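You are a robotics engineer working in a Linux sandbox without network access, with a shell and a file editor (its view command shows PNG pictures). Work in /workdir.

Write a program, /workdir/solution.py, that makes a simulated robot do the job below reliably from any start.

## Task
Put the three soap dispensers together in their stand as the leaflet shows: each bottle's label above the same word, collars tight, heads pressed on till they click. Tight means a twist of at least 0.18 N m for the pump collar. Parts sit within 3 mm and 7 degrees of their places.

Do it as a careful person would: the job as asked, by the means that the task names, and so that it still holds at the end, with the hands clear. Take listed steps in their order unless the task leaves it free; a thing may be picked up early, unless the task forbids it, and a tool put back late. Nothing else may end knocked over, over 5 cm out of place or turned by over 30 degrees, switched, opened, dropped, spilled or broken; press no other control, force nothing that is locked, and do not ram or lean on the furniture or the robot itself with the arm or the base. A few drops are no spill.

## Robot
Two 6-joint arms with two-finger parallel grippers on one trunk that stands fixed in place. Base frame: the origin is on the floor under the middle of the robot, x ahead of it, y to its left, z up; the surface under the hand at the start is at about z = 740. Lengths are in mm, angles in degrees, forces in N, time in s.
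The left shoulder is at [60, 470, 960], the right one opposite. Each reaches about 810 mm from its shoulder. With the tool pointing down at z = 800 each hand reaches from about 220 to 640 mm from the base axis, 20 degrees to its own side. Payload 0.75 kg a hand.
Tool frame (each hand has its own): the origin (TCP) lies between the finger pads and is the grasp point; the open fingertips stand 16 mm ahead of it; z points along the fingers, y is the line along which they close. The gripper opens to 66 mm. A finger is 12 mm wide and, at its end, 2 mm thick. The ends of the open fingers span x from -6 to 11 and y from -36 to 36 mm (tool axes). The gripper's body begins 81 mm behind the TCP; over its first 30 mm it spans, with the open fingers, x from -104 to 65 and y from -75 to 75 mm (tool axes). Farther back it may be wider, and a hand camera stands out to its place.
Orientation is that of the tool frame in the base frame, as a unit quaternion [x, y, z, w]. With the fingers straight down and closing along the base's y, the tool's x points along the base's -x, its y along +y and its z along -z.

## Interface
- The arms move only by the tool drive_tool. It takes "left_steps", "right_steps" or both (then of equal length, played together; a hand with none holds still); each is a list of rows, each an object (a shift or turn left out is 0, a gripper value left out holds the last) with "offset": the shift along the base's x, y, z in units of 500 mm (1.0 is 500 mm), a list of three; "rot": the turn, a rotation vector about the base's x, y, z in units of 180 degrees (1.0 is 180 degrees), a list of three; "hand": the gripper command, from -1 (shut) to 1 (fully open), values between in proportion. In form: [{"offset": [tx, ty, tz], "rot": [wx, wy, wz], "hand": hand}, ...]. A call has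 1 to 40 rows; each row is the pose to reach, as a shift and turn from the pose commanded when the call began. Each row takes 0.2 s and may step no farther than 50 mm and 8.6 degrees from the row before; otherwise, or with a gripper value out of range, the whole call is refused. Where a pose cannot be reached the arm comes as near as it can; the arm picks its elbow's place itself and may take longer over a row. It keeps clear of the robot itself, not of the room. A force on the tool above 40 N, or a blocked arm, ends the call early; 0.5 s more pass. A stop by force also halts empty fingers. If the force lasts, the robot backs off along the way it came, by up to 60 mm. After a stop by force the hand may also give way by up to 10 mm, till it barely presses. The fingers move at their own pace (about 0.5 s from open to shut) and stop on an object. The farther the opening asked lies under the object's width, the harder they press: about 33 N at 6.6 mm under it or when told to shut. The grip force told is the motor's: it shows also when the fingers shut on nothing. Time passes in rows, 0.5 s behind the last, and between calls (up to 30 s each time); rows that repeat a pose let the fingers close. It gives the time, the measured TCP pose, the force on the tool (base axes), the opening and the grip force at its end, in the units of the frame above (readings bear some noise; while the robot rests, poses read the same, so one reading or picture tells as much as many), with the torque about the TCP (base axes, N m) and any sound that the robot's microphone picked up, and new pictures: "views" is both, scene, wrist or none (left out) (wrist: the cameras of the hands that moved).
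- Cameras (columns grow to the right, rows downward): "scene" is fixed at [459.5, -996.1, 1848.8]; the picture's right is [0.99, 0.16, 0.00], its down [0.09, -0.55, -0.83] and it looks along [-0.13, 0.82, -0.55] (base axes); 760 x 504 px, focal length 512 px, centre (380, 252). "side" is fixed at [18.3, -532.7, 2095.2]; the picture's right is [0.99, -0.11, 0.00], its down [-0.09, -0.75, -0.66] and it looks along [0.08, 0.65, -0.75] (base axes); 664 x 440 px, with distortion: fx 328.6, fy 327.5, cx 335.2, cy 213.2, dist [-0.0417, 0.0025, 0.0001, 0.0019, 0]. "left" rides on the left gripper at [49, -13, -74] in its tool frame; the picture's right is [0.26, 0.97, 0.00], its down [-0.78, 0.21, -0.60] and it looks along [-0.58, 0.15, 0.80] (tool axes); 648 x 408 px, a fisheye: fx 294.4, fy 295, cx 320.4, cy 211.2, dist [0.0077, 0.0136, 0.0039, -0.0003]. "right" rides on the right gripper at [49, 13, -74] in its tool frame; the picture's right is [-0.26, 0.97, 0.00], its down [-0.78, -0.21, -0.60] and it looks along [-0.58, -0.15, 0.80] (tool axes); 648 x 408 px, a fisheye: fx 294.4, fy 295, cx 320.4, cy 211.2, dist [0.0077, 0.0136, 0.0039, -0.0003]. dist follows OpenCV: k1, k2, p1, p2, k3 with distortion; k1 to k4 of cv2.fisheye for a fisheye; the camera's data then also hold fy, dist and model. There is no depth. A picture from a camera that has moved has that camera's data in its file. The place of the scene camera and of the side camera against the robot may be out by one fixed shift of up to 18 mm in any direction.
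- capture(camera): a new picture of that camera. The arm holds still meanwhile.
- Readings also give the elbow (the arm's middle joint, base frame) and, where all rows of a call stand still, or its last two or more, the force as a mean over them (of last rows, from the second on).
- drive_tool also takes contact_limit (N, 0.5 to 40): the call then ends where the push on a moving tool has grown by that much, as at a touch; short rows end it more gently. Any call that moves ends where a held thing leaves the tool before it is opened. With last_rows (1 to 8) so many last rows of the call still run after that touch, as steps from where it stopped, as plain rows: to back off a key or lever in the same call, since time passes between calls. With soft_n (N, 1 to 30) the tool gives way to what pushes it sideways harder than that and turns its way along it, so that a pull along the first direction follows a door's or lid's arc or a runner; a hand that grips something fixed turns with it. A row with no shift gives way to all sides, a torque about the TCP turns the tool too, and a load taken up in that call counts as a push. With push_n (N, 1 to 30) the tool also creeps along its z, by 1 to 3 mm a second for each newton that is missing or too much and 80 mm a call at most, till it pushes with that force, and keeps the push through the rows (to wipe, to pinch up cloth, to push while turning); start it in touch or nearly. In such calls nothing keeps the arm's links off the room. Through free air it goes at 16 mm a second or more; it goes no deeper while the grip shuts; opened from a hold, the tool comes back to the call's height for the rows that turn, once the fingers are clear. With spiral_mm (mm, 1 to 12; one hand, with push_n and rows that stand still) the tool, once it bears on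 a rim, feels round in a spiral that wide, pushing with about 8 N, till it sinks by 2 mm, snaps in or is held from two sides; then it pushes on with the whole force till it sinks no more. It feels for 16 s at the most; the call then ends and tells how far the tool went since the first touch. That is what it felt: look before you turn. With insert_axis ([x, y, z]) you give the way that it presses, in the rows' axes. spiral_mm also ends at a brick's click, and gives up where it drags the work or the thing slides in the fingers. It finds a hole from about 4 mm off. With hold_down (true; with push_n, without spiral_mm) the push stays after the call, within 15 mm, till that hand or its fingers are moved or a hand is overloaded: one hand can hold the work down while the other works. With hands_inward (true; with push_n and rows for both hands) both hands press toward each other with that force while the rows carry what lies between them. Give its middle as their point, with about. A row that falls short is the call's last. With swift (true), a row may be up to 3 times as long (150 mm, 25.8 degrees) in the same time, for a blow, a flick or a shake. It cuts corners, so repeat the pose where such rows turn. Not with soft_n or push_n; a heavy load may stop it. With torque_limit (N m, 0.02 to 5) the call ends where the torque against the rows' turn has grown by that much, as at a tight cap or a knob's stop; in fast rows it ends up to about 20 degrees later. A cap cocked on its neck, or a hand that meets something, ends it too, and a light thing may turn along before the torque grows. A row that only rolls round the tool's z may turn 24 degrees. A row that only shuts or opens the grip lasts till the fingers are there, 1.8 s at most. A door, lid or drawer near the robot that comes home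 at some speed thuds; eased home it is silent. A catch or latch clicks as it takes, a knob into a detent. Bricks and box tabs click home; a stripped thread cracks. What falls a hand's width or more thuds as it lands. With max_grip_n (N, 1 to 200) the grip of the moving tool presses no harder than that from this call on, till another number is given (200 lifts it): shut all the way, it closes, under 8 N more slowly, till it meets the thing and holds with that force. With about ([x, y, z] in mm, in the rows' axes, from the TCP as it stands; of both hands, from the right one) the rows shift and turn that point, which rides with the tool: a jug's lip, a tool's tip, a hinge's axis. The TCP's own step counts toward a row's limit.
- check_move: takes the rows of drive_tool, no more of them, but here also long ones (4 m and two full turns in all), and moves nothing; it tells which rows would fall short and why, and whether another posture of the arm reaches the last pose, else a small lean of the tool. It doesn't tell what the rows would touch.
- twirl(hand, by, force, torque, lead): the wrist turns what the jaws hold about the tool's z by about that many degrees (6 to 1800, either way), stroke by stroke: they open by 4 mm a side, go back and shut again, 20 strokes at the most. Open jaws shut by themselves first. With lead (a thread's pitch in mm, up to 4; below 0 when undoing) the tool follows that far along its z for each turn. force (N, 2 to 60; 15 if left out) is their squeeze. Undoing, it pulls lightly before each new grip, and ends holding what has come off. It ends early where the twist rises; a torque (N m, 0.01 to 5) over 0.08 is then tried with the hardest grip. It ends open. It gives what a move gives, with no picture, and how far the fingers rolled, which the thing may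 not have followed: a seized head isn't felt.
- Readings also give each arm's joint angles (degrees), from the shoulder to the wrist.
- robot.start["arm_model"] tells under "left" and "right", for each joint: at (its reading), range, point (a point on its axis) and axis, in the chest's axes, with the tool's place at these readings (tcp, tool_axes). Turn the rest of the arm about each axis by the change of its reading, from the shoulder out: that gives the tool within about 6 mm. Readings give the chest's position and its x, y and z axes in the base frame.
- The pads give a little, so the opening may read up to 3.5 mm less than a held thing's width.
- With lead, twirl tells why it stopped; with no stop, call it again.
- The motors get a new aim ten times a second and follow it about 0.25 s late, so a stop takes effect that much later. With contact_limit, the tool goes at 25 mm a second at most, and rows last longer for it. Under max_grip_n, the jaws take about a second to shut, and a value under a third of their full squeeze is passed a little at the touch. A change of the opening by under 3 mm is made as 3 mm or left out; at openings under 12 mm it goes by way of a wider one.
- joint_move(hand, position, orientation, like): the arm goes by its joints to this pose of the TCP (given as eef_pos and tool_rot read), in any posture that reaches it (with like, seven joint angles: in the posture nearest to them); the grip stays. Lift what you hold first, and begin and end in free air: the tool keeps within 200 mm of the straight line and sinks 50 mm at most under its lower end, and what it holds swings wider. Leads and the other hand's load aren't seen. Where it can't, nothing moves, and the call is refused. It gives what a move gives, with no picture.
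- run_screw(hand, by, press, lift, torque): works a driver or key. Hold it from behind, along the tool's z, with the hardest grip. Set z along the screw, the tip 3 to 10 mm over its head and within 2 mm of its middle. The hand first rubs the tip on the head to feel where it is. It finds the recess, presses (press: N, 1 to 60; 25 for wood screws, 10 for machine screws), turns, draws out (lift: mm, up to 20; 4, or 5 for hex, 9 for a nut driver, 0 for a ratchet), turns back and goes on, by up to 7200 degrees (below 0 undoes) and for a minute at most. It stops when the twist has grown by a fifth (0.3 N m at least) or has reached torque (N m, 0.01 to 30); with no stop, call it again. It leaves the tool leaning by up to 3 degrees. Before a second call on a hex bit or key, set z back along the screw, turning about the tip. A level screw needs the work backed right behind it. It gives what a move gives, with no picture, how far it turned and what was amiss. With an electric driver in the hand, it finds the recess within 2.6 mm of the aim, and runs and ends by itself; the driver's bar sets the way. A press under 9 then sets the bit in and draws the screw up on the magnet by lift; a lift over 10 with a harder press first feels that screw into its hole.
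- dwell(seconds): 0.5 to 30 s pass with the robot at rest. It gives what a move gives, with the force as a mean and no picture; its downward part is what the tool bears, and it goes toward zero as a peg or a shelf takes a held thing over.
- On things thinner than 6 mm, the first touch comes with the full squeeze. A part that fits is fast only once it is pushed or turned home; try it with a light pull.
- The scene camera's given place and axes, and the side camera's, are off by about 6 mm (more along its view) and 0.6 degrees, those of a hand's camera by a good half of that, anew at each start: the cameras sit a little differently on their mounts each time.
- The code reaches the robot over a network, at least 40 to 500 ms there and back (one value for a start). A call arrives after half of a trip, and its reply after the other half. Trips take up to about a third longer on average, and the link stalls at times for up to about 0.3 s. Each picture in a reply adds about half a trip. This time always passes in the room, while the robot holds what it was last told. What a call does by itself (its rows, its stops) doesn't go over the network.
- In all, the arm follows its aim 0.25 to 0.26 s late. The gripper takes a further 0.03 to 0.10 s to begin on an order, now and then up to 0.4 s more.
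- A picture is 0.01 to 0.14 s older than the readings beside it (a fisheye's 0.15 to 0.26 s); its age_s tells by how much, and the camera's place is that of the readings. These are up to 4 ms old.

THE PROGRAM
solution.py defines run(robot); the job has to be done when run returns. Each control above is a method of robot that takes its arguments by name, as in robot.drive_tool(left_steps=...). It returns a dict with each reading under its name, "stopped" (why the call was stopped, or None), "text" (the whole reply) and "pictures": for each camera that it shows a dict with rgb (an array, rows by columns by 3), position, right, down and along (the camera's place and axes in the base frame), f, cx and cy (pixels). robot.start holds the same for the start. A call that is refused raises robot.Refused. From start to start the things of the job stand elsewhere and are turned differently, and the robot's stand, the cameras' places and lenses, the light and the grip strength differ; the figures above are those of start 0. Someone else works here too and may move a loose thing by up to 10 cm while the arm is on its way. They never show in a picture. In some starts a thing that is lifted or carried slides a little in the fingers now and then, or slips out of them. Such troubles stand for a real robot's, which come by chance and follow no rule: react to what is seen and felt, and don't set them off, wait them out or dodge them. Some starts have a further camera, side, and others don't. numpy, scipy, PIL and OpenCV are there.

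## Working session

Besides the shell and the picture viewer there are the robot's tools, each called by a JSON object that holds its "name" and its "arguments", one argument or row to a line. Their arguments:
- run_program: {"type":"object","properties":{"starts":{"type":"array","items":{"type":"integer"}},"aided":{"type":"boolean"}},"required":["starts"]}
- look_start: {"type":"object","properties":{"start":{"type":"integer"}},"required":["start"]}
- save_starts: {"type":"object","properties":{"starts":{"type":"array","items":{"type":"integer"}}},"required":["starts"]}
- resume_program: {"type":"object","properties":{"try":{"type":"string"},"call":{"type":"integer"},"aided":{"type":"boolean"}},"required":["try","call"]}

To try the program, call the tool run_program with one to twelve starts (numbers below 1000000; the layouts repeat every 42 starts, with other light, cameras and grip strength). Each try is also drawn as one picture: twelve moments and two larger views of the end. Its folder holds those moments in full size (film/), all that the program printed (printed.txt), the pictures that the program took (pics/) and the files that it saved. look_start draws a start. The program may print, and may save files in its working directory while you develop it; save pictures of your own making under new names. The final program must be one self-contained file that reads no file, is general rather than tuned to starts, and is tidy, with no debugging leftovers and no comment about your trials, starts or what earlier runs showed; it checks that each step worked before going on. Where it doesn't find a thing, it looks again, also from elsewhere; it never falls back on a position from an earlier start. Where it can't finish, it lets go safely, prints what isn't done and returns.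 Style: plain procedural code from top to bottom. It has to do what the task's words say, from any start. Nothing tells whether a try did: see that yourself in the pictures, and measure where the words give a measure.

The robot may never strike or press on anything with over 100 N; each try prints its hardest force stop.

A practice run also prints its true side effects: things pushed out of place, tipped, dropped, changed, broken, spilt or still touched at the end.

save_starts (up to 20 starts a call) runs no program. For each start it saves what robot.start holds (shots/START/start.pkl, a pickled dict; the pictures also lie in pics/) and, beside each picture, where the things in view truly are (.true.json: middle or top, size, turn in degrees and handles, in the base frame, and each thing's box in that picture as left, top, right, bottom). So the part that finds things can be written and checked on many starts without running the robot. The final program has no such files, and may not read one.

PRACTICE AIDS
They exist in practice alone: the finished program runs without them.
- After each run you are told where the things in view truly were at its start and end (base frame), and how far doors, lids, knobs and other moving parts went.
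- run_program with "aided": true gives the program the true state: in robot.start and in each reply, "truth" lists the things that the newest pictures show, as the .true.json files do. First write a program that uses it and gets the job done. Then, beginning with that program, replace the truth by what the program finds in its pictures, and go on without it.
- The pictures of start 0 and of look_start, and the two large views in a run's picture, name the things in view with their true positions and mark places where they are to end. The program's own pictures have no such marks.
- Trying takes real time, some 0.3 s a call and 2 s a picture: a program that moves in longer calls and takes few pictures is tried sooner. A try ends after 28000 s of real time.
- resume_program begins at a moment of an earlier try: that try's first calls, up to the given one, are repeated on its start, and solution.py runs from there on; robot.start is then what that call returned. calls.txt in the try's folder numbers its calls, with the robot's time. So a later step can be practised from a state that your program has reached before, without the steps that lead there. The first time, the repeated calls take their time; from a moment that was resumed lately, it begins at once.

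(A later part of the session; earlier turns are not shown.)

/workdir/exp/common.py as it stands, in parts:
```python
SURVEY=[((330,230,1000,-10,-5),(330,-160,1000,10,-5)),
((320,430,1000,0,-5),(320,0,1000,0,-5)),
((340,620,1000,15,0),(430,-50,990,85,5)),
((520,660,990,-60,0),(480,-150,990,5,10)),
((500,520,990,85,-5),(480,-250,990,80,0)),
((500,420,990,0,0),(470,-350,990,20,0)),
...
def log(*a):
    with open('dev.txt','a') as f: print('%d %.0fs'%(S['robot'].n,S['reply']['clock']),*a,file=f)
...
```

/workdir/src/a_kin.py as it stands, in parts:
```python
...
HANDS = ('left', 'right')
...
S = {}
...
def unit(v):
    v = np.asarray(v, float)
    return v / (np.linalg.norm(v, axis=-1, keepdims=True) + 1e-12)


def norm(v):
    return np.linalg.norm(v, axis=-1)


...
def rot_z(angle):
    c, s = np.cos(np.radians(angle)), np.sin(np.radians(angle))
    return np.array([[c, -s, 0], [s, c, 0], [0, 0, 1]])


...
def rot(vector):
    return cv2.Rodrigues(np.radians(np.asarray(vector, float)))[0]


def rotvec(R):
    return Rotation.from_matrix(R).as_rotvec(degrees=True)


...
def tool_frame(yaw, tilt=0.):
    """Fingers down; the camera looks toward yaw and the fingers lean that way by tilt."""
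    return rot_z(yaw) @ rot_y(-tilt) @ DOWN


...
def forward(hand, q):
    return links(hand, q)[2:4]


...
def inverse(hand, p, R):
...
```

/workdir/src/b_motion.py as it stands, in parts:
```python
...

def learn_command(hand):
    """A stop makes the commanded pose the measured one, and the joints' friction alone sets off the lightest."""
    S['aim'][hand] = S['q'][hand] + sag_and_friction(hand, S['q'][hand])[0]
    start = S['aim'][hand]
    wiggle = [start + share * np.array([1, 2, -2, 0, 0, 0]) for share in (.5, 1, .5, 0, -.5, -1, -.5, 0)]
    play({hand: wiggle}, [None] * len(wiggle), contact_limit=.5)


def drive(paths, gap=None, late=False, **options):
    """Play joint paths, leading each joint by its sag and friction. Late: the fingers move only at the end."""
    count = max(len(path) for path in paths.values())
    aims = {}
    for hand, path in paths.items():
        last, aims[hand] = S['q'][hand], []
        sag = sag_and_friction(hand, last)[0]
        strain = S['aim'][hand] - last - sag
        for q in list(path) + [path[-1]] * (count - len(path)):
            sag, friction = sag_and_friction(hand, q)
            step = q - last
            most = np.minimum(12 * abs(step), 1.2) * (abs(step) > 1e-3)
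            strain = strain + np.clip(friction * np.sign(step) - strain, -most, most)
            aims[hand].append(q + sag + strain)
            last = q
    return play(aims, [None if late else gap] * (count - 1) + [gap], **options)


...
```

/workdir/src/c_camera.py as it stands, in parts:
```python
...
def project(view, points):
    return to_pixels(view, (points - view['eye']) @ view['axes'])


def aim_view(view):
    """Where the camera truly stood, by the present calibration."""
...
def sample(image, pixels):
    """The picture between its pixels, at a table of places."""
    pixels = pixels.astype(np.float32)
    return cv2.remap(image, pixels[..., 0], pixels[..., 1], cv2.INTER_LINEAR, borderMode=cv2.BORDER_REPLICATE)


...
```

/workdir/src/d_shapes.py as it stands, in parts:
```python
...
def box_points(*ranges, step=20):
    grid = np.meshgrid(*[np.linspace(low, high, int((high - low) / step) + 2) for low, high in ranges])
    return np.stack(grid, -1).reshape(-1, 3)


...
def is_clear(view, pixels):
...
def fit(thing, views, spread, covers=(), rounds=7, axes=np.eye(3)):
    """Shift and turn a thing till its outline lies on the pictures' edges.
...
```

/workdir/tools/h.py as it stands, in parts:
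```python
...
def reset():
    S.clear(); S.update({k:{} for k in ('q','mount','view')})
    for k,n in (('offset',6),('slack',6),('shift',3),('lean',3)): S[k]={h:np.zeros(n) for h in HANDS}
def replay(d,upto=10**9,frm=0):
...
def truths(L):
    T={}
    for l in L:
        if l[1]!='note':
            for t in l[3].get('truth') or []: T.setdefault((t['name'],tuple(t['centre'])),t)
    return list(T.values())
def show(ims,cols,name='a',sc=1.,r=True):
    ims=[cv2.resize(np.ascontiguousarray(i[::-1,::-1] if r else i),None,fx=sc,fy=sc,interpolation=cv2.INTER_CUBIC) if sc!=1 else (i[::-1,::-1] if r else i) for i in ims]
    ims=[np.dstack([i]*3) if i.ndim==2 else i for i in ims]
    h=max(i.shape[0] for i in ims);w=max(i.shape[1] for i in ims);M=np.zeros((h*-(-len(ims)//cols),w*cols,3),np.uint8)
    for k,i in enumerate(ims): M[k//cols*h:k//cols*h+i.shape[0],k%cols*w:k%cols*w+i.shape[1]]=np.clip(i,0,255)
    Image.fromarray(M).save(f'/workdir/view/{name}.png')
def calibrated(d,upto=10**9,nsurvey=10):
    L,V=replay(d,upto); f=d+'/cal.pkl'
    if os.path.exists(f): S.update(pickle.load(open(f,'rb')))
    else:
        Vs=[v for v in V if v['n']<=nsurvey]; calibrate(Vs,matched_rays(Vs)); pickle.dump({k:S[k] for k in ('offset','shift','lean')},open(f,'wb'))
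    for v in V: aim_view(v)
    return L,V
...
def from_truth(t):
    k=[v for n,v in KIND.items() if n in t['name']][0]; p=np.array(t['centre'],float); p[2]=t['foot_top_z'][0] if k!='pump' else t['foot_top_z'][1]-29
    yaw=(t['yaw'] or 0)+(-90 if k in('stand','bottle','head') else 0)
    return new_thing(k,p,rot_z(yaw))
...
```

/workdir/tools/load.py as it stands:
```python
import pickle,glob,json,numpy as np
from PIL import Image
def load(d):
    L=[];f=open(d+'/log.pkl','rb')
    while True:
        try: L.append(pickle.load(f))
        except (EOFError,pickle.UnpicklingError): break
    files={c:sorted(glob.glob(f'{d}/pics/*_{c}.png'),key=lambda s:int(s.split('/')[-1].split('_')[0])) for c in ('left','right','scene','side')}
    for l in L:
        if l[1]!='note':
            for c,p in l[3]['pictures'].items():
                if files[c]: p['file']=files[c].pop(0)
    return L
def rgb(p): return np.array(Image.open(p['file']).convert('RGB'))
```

View /workdir/runs/014_start871/film.png

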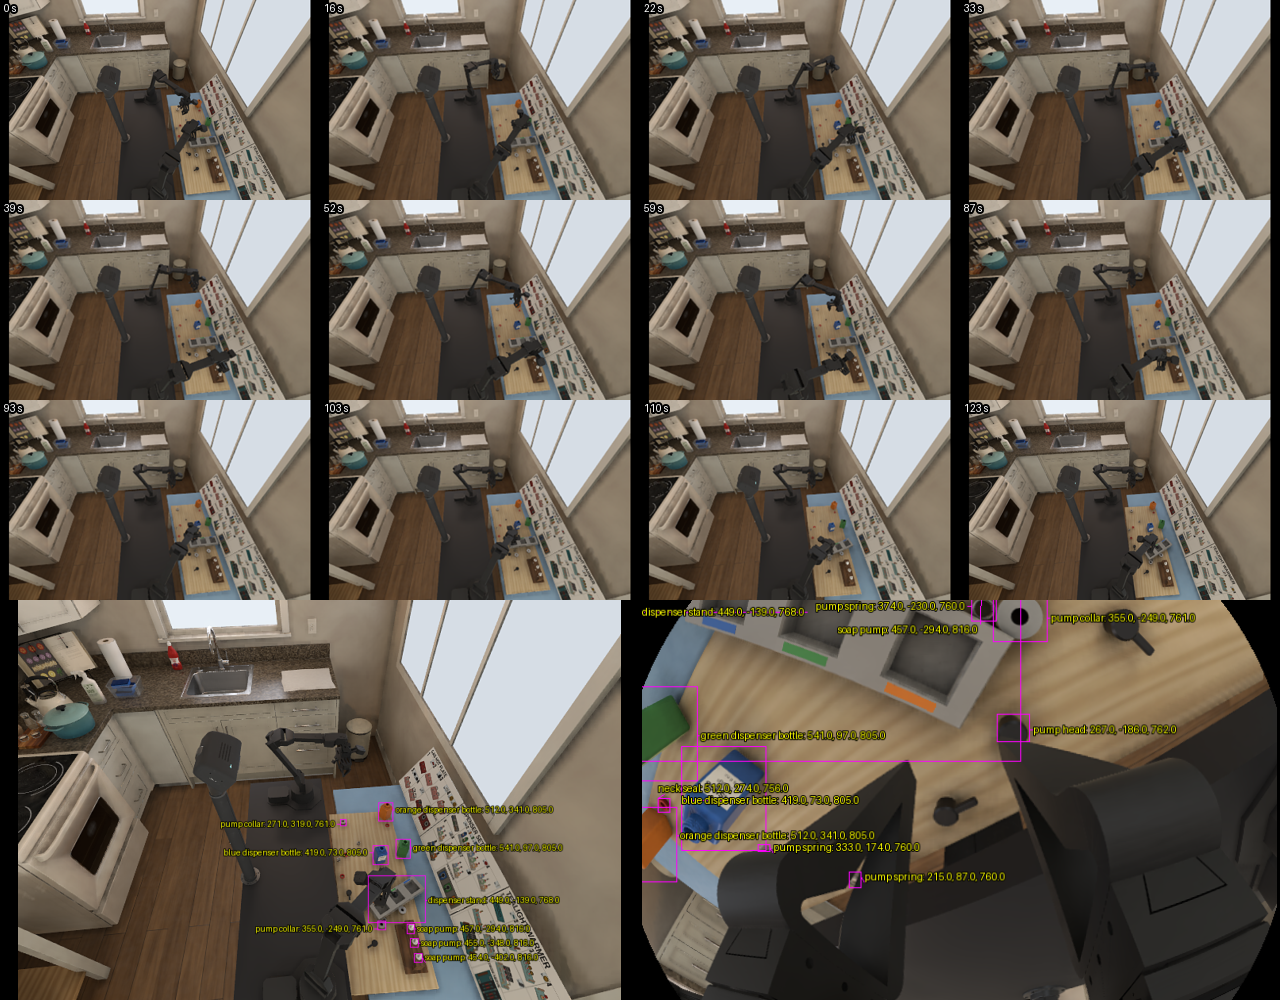

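```bash
cd /workdir; sed -i "s/S.update({k:{} for k in ('q','mount','view')})/S.update({k:{} for k in ('q','aim','mount','view')})/" tools/h.py; cat > tools/anch.py <<'EOF'
exec(open('/workdir/tools/h.py').read())
exec(open('/workdir/exp/common.py').read().split('KIND')[0])
for d in sorted(glob.glob('runs/014*'))[:6]:
    L=[l for l in load(d) if l[1]!='note']; M=[l for l in L if l[2].get('views')=='wrist'][:10]
    for k,h in enumerate(HANDS):
        E=[]
        for l,pr in zip(M,SURVEY):
            v=pr[k]; p=np.array(l[3][h+'_eef_pos']); R=Rotation.from_quat(l[3][h+'_tool_rot']).as_matrix()
            E.append(np.r_[p-v[:3],rotvec(tool_frame(*v[3:]).T@R)])
        E=np.array(E); print(d[9:],h[0],E.mean(0),E.std(0),[round(l[3]['clock']) for l in M])
EOF
python tools/anch.py; cat runs/014_start853/calls.txt | head -20 | cut -c1-150
```

```text
start850 l [ 0.13  0.69  5.84  0.63 -0.83 -0.07] [0.8  0.7  0.86 0.09 0.14 0.2 ] [7, 10, 16, 22, 33, 40, 46, 52, 60, 66]
start850 r [-0.35 -1.21  7.73 -0.77 -0.73  0.02] [0.45 0.4  1.06 0.14 0.15 0.16] [7, 10, 16, 22, 33, 40, 46, 52, 60, 66]
start853 l [ 0.24  0.46  6.77  0.72 -0.77 -0.03] [0.81 0.71 0.69 0.13 0.13 0.18] [6, 8, 14, 20, 30, 36, 41, 48, 54, 60]
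start853 r [ 0.16 -1.25  8.24 -1.03 -0.45  0.09] [0.79 0.7  1.43 0.15 0.22 0.16] [6, 8, 14, 20, 30, 36, 41, 48, 54, 60]
start855 l [ 0.22  0.37  6.16  0.45 -1.01 -0.01] [0.54 0.47 0.56 0.12 0.09 0.15] [6, 9, 15, 20, 31, 37, 42, 49, 56, 61]
start855 r [-0.43 -1.56  6.92 -1.2  -0.52 -0.1 ] [0.56 0.34 1.43 0.22 0.19 0.11] [6, 9, 15, 20, 31, 37, 42, 49, 56, 61]
start857 l [ 0.95 -0.89  8.82  1.07 -0.59  0.03] [0.69 0.73 1.83 0.17 0.25 0.16] [7, 11, 17, 23, 34, 40, 46, 53, 60, 66]
start857 r [ 0.8   0.12  6.8  -0.64 -0.96 -0.2 ] [0.7  0.78 1.75 0.12 0.17 0.12] [7, 11, 17, 23, 34, 40, 46, 53, 60, 66]
start869 l [ 0.24 -0.92  6.67  0.88 -0.73 -0.06] [0.45 0.55 1.47 0.17 0.21 0.16] [6, 8, 14, 20, 30, 36, 42, 48, 55, 60]
start869 r [-0.68 -1.85  6.43 -1.03 -0.26 -0.56] [0.86 0.48 2.56 0.17 0.23 0.16] [6, 8, 14, 20, 30, 36, 42, 48, 55, 60]
start871 l [ 0.91 -0.86  7.35  0.99 -0.59  0.04] [0.63 0.61 1.26 0.13 0.22 0.16] [7, 10, 16, 22, 33, 39, 45, 52, 60, 65]
start871 r [ 0.42 -0.62  7.24 -0.94 -0.59 -0.33] [0.47 0.55 1.73 0.14 0.25 0.15] [7, 10, 16, 22, 33, 39, 45, 52, 60, 65]
1 0.8 s drive_tool
2 1.8 s drive_tool
3 2.8 s drive_tool
4 3.8 s drive_tool
5 5.6 s drive_tool
6 8.5 s drive_tool
7 14.1 s drive_tool
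8 19.6 s drive_tool
9 24.9 s drive_tool
10 29.9 s drive_tool
11 35.6 s drive_tool
12 41.1 s drive_tool
13 47.5 s drive_tool
14 54.5 s drive_tool
15 59.8 s drive_tool
16 75.8 s drive_tool
17 79.1 s drive_tool
18 81.6 s drive_tool
19 82.5 s drive_tool
20 83.5 s drive_tool
```

```bash
cd /workdir; python - <<'EOF'
p='src/b_motion.py'; s=open(p).read()
a=s.index("def learn_command"); b=s.index("def drive(")
s=s[:a]+'''def trim_aim(hand, goal, share):
    """What the tool missed a goal by in free air tells how its command differs from the one reckoned."""
    (p, R), (goal_p, goal_R), (aim_p, aim_R) = (forward(hand, q) for q in (S['q'][hand], goal, S['aim'][hand]))
    S['aim'][hand] = inverse(hand, aim_p + share * (p - goal_p), aim_R @ rot(share * rotvec(goal_R.T @ R)))


'''+s[b:]
open(p,'w').write(s)
EOF
cat >> tools/h.py <<'EOF'
def survey_of(d):
    """calibrated survey views and the start's truth"""
    r=int(os.path.basename(d)[:3])
    if r==8: L,V=calibrated(d,12,12); n=12
    elif r==9: L,V=calibrated(d,10,12); n=10
    else:
        n=[l[0] for l in load(d) if l[1]=='note' and l[2]=='cal'][0]; L,V=replay(d,n); S.update([l[3] for l in L if l[1]=='note' and l[2]=='cal'][0])
        for v in V: aim_view(v)
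    T=[]
    for t in truths([l for l in L if l[0]<=n]):
        if not any(u['name']==t['name'] and norm(np.subtract(u['centre'],t['centre']))<6 for u in T): T.append(t)
    return V,T
def all_runs():
    D={}
    for d in sorted(glob.glob('/workdir/runs/0*')):
        if 8<=int(os.path.basename(d)[:3])<=14: D.setdefault(int(d.split('start')[1])%42,[]).append(d)
    return D
EOF
cat > tools/t1.py <<'EOF'
exec(open('/workdir/tools/h.py').read())
D=all_runs(); print(sorted(D))
for k in (13,29,17,41,2,8):
    V,T=survey_of(D[k][-1]); print(k,len(V),len(T),sorted({t['name'] for t in T}) if k==13 else '',[t for t in T if 'board' in t['name']])
    g=box_points((330,480),(-250,500),(752,752),step=5)
    for h in HANDS:
        r=[]
        for v in V:
            if v['hand']!=h: continue
            px=project(v,g); c=is_clear(v,px)
            r.append(np.median(sample(v['rgb'],px[c][None])[0],0).astype(int).tolist() if c.sum()>200 else None)
        print('  ',h[0],r)
EOF
python tools/t1.py
```

```text
[0, 1, 2, 3, 4, 5, 6, 7, 8, 10, 11, 12, 13, 15, 17, 18, 21, 22, 24, 28, 29, 30, 31, 32, 33, 35, 36, 37, 39, 40, 41]
13 22 16 ['blue dispenser bottle', 'dispenser stand', 'green dispenser bottle', 'neck seal', 'orange dispenser bottle', 'pump collar', 'pump head', 'pump spring', 'soap pump'] []
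   l [[160, 138, 109], [168, 145, 116], [178, 153, 120], [172, 150, 118], [194, 167, 130], [180, 155, 120], [188, 161, 124], [190, 164, 129], [165, 141, 108], [153, 132, 103], [156, 136, 109]]
   r [[138, 118, 92], [122, 104, 83], [132, 113, 89], [138, 119, 92], [132, 110, 83], [146, 126, 96], [138, 117, 89], [142, 122, 92], [153, 133, 101], [130, 112, 89], None]
29 22 18  []
   l [[155, 136, 103], [151, 132, 101], [159, 141, 110], [148, 130, 104], [177, 154, 118], [164, 143, 109], [123, 107, 91], [163, 143, 118], [133, 115, 91], [151, 131, 98], [144, 126, 97]]
   r [[148, 135, 106], [140, 127, 99], [136, 124, 98], [146, 134, 109], [147, 133, 102], [149, 137, 111], [140, 128, 101], [139, 127, 99], [174, 157, 120], [137, 126, 100], None]
17 22 16  []
   l [[151, 119, 90], [153, 123, 89], [164, 138, 103], [122, 117, 112], [121, 132, 140], [132, 143, 150], [155, 133, 99], [148, 137, 107], [141, 119, 85], [145, 109, 77], [168, 134, 100]]
   r [[134, 103, 73], [148, 115, 82], [142, 113, 84], [142, 120, 91], [130, 101, 70], [133, 106, 80], [136, 104, 74], [131, 95, 67], [129, 100, 69], [141, 109, 83], None]
41 22 17  []
   l [[156, 131, 99], [189, 158, 121], [171, 142, 108], [186, 156, 120], [192, 158, 121], [184, 152, 116], [173, 142, 111], [185, 154, 117], [136, 115, 87], [144, 123, 92], [171, 143, 108]]
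   r [[148, 122, 91], [140, 115, 85], [138, 114, 85], [151, 128, 98], [83, 62, 44], [145, 125, 95], [120, 98, 73], [134, 111, 80], [163, 135, 96], [139, 114, 84], None]
2 22 16  []
   l [[165, 133, 96], [169, 135, 96], [165, 133, 97], [169, 139, 103], [178, 146, 107], [191, 158, 115], [154, 127, 90], [172, 139, 99], [177, 145, 104], [162, 132, 95], [185, 148, 106]]
   r [[157, 128, 93], [167, 138, 100], [178, 143, 104], [175, 139, 102], [163, 133, 95], [161, 131, 96], [186, 154, 113], [195, 162, 119], [163, 133, 96], [170, 140, 103], None]
8 22 18  []
   l [[139, 121, 96], [150, 130, 101], [152, 132, 105], [153, 130, 105], [170, 119, 58], [127, 97, 74], [155, 134, 104], [174, 151, 118], [147, 129, 100], [153, 134, 106], [149, 130, 102]]
   r [[146, 125, 97], [127, 108, 84], [137, 116, 89], [138, 118, 91], [145, 123, 95], [141, 121, 94], [148, 127, 100], [134, 114, 89], [136, 115, 88], [133, 115, 90], None]
```

```bash
cd /workdir; cat > tools/t2.py <<'EOF'
exec(open('/workdir/tools/h.py').read())
D=all_runs()
ims=[]; stats={}
for k in sorted(D):
    V,T=survey_of(D[k][-1]); g=box_points((330,480),(-250,500),(752,752),step=8)
    ref={}
    for h in HANDS:
        c=np.vstack([sample(v['rgb'],project(v,g)[is_clear(v,project(v,g))][None])[0] for v in V if v['hand']==h and is_clear(v,project(v,g)).sum()>0]); ref[h]=np.median(c,0)
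    def col(P):
        C=[]
        for v in V:
            px=project(v,P); c=np.log((sample(v['rgb'],px)+8.)/(ref[v['hand']]+8)); c[~is_clear(v,px)|(norm(P-v['eye'])>480)]=np.nan; C.append(c)
        C=np.array(C); C=np.stack([C[...,0]-C[...,1],C[...,2]-C[...,1],C[...,1]],-1)
        return np.nanmedian(C,0)
    for t in T:
        if 'leaflet' in t['name'] or 'board' in t['name']: continue
        P=np.array(t['centre'])+box_points((-5,5),(-5,5),(0,0),step=3); stats.setdefault(t['name'],[]).append(np.nanmedian(col(P[None])[0],0))
    stats.setdefault('table',[]).append(np.nanmedian(col(box_points((350,550),(680,720),(740,740),step=10)[None])[0],0))
    w=col(g[None])[0]; stats.setdefault('woodspread',[]).append(np.nanmedian(abs(w),0))
    stats.setdefault('ref',[]).append([np.log(ref['left'][0]/ref['left'][1]),np.log(ref['left'][2]/ref['left'][1]),ref['left'][1]])
for n,a in stats.items(): a=np.array(a); print(n,len(a),*np.nanpercentile(a,[2,20,50,80,98],axis=0).T)
EOF
python tools/t2.py 2>&1 | grep -v -i warn | grep -v "return\|r, k"
```

```text
dispenser stand 31 [-0.14 -0.11 -0.1  -0.09 -0.08] [0.16 0.18 0.2  0.2  0.22] [-0.66 -0.58 -0.52 -0.46 -0.36]
blue dispenser bottle 31 [-0.6  -0.55 -0.5  -0.46 -0.28] [0.45 0.65 0.67 0.7  0.72] [-0.82 -0.62 -0.55 -0.48 -0.15]
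neck seal 93 [0.01 0.64 0.72 0.77 0.85] [0.01 0.05 0.07 0.1  0.21] [-1.47 -1.17 -0.96 -0.77 -0.12]
soap pump 93 [0.06 0.12 0.15 0.16 0.19] [-0.11 -0.08 -0.04  0.    0.08] [-0.93 -0.86 -0.8  -0.72 -0.58]
pump spring 93 [-0.16 -0.08 -0.06 -0.03  0.02] [0.05 0.1  0.13 0.16 0.27] [-0.63 -0.5  -0.37 -0.28 -0.12]
green dispenser bottle 31 [-0.69 -0.63 -0.6  -0.56 -0.17] [-0.35 -0.32 -0.3  -0.24  0.14] [-0.48 -0.36 -0.27 -0.07  0.27]
orange dispenser bottle 31 [0.35 0.41 0.43 0.45 0.51] [-0.74 -0.65 -0.61 -0.54 -0.39] [-0.6  -0.51 -0.41 -0.33 -0.1 ]
pump collar 72 [-0.16 -0.12 -0.1  -0.08 -0.02] [0.14 0.17 0.2  0.22 0.27] [-1.05 -0.31 -0.11  0.06  0.22]
pump head 55 [-0.16 -0.11 -0.07 -0.02  0.01] [0.02 0.08 0.17 0.22 0.27] [-1.23 -1.13 -1.04 -0.9  -0.49]
table 31 [-0.32 -0.3  -0.28  0.15  0.24] [-0.12 -0.07  0.33  0.36  0.38] [-0.87 -0.68  0.07  0.14  0.24]
woodspread 31 [0.01 0.01 0.01 0.02 0.08] [0.01 0.02 0.02 0.03 0.05] [0.05 0.06 0.07 0.09 0.12]
ref 31 [0.04 0.14 0.17 0.2  0.25] [-0.36 -0.32 -0.27 -0.24 -0.21] [113.4 126.  138.  152.  172.6]
```

```bash
cd /workdir; cat > tools/t3.py <<'EOF'
exec(open('/workdir/tools/h.py').read())
D=all_runs(); ims=[]
for k in (13,2,8):
    V,T=survey_of(D[k][-1])
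    for t in T:
        if 'bottle' not in t['name'] or t.get('tilt'): continue
        b=from_truth(t); b=fit(b,sorted(V,key=lambda v:norm(v['eye']-b['p']))[:7],[5,5,2,0,0,2])
        for f in range(4):
            R=b['R']@rot_z(90*f); yy,zz=np.meshgrid(np.linspace(-30,30,72),np.linspace(100,0,120)); P=b['p']+np.stack([25+0*yy,yy,zz],-1)@R.T
            c=P[60,36]; best=sorted(V,key=lambda v:-(unit(v['eye']-c)@R[:,0])/norm(v['eye']-c)*is_clear(v,project(v,P)).mean())[:2]
            for v in best: im=sample(v['rgb'],project(v,P)).copy(); cv2.putText(im,'%.2f'%(unit(v['eye']-c)@R[:,0]),(0,10),0,.4,(255,255,0)); ims.append(im)
show(ims,16,r=False)
EOF
python tools/t3.py
```

```text
(no output)
```

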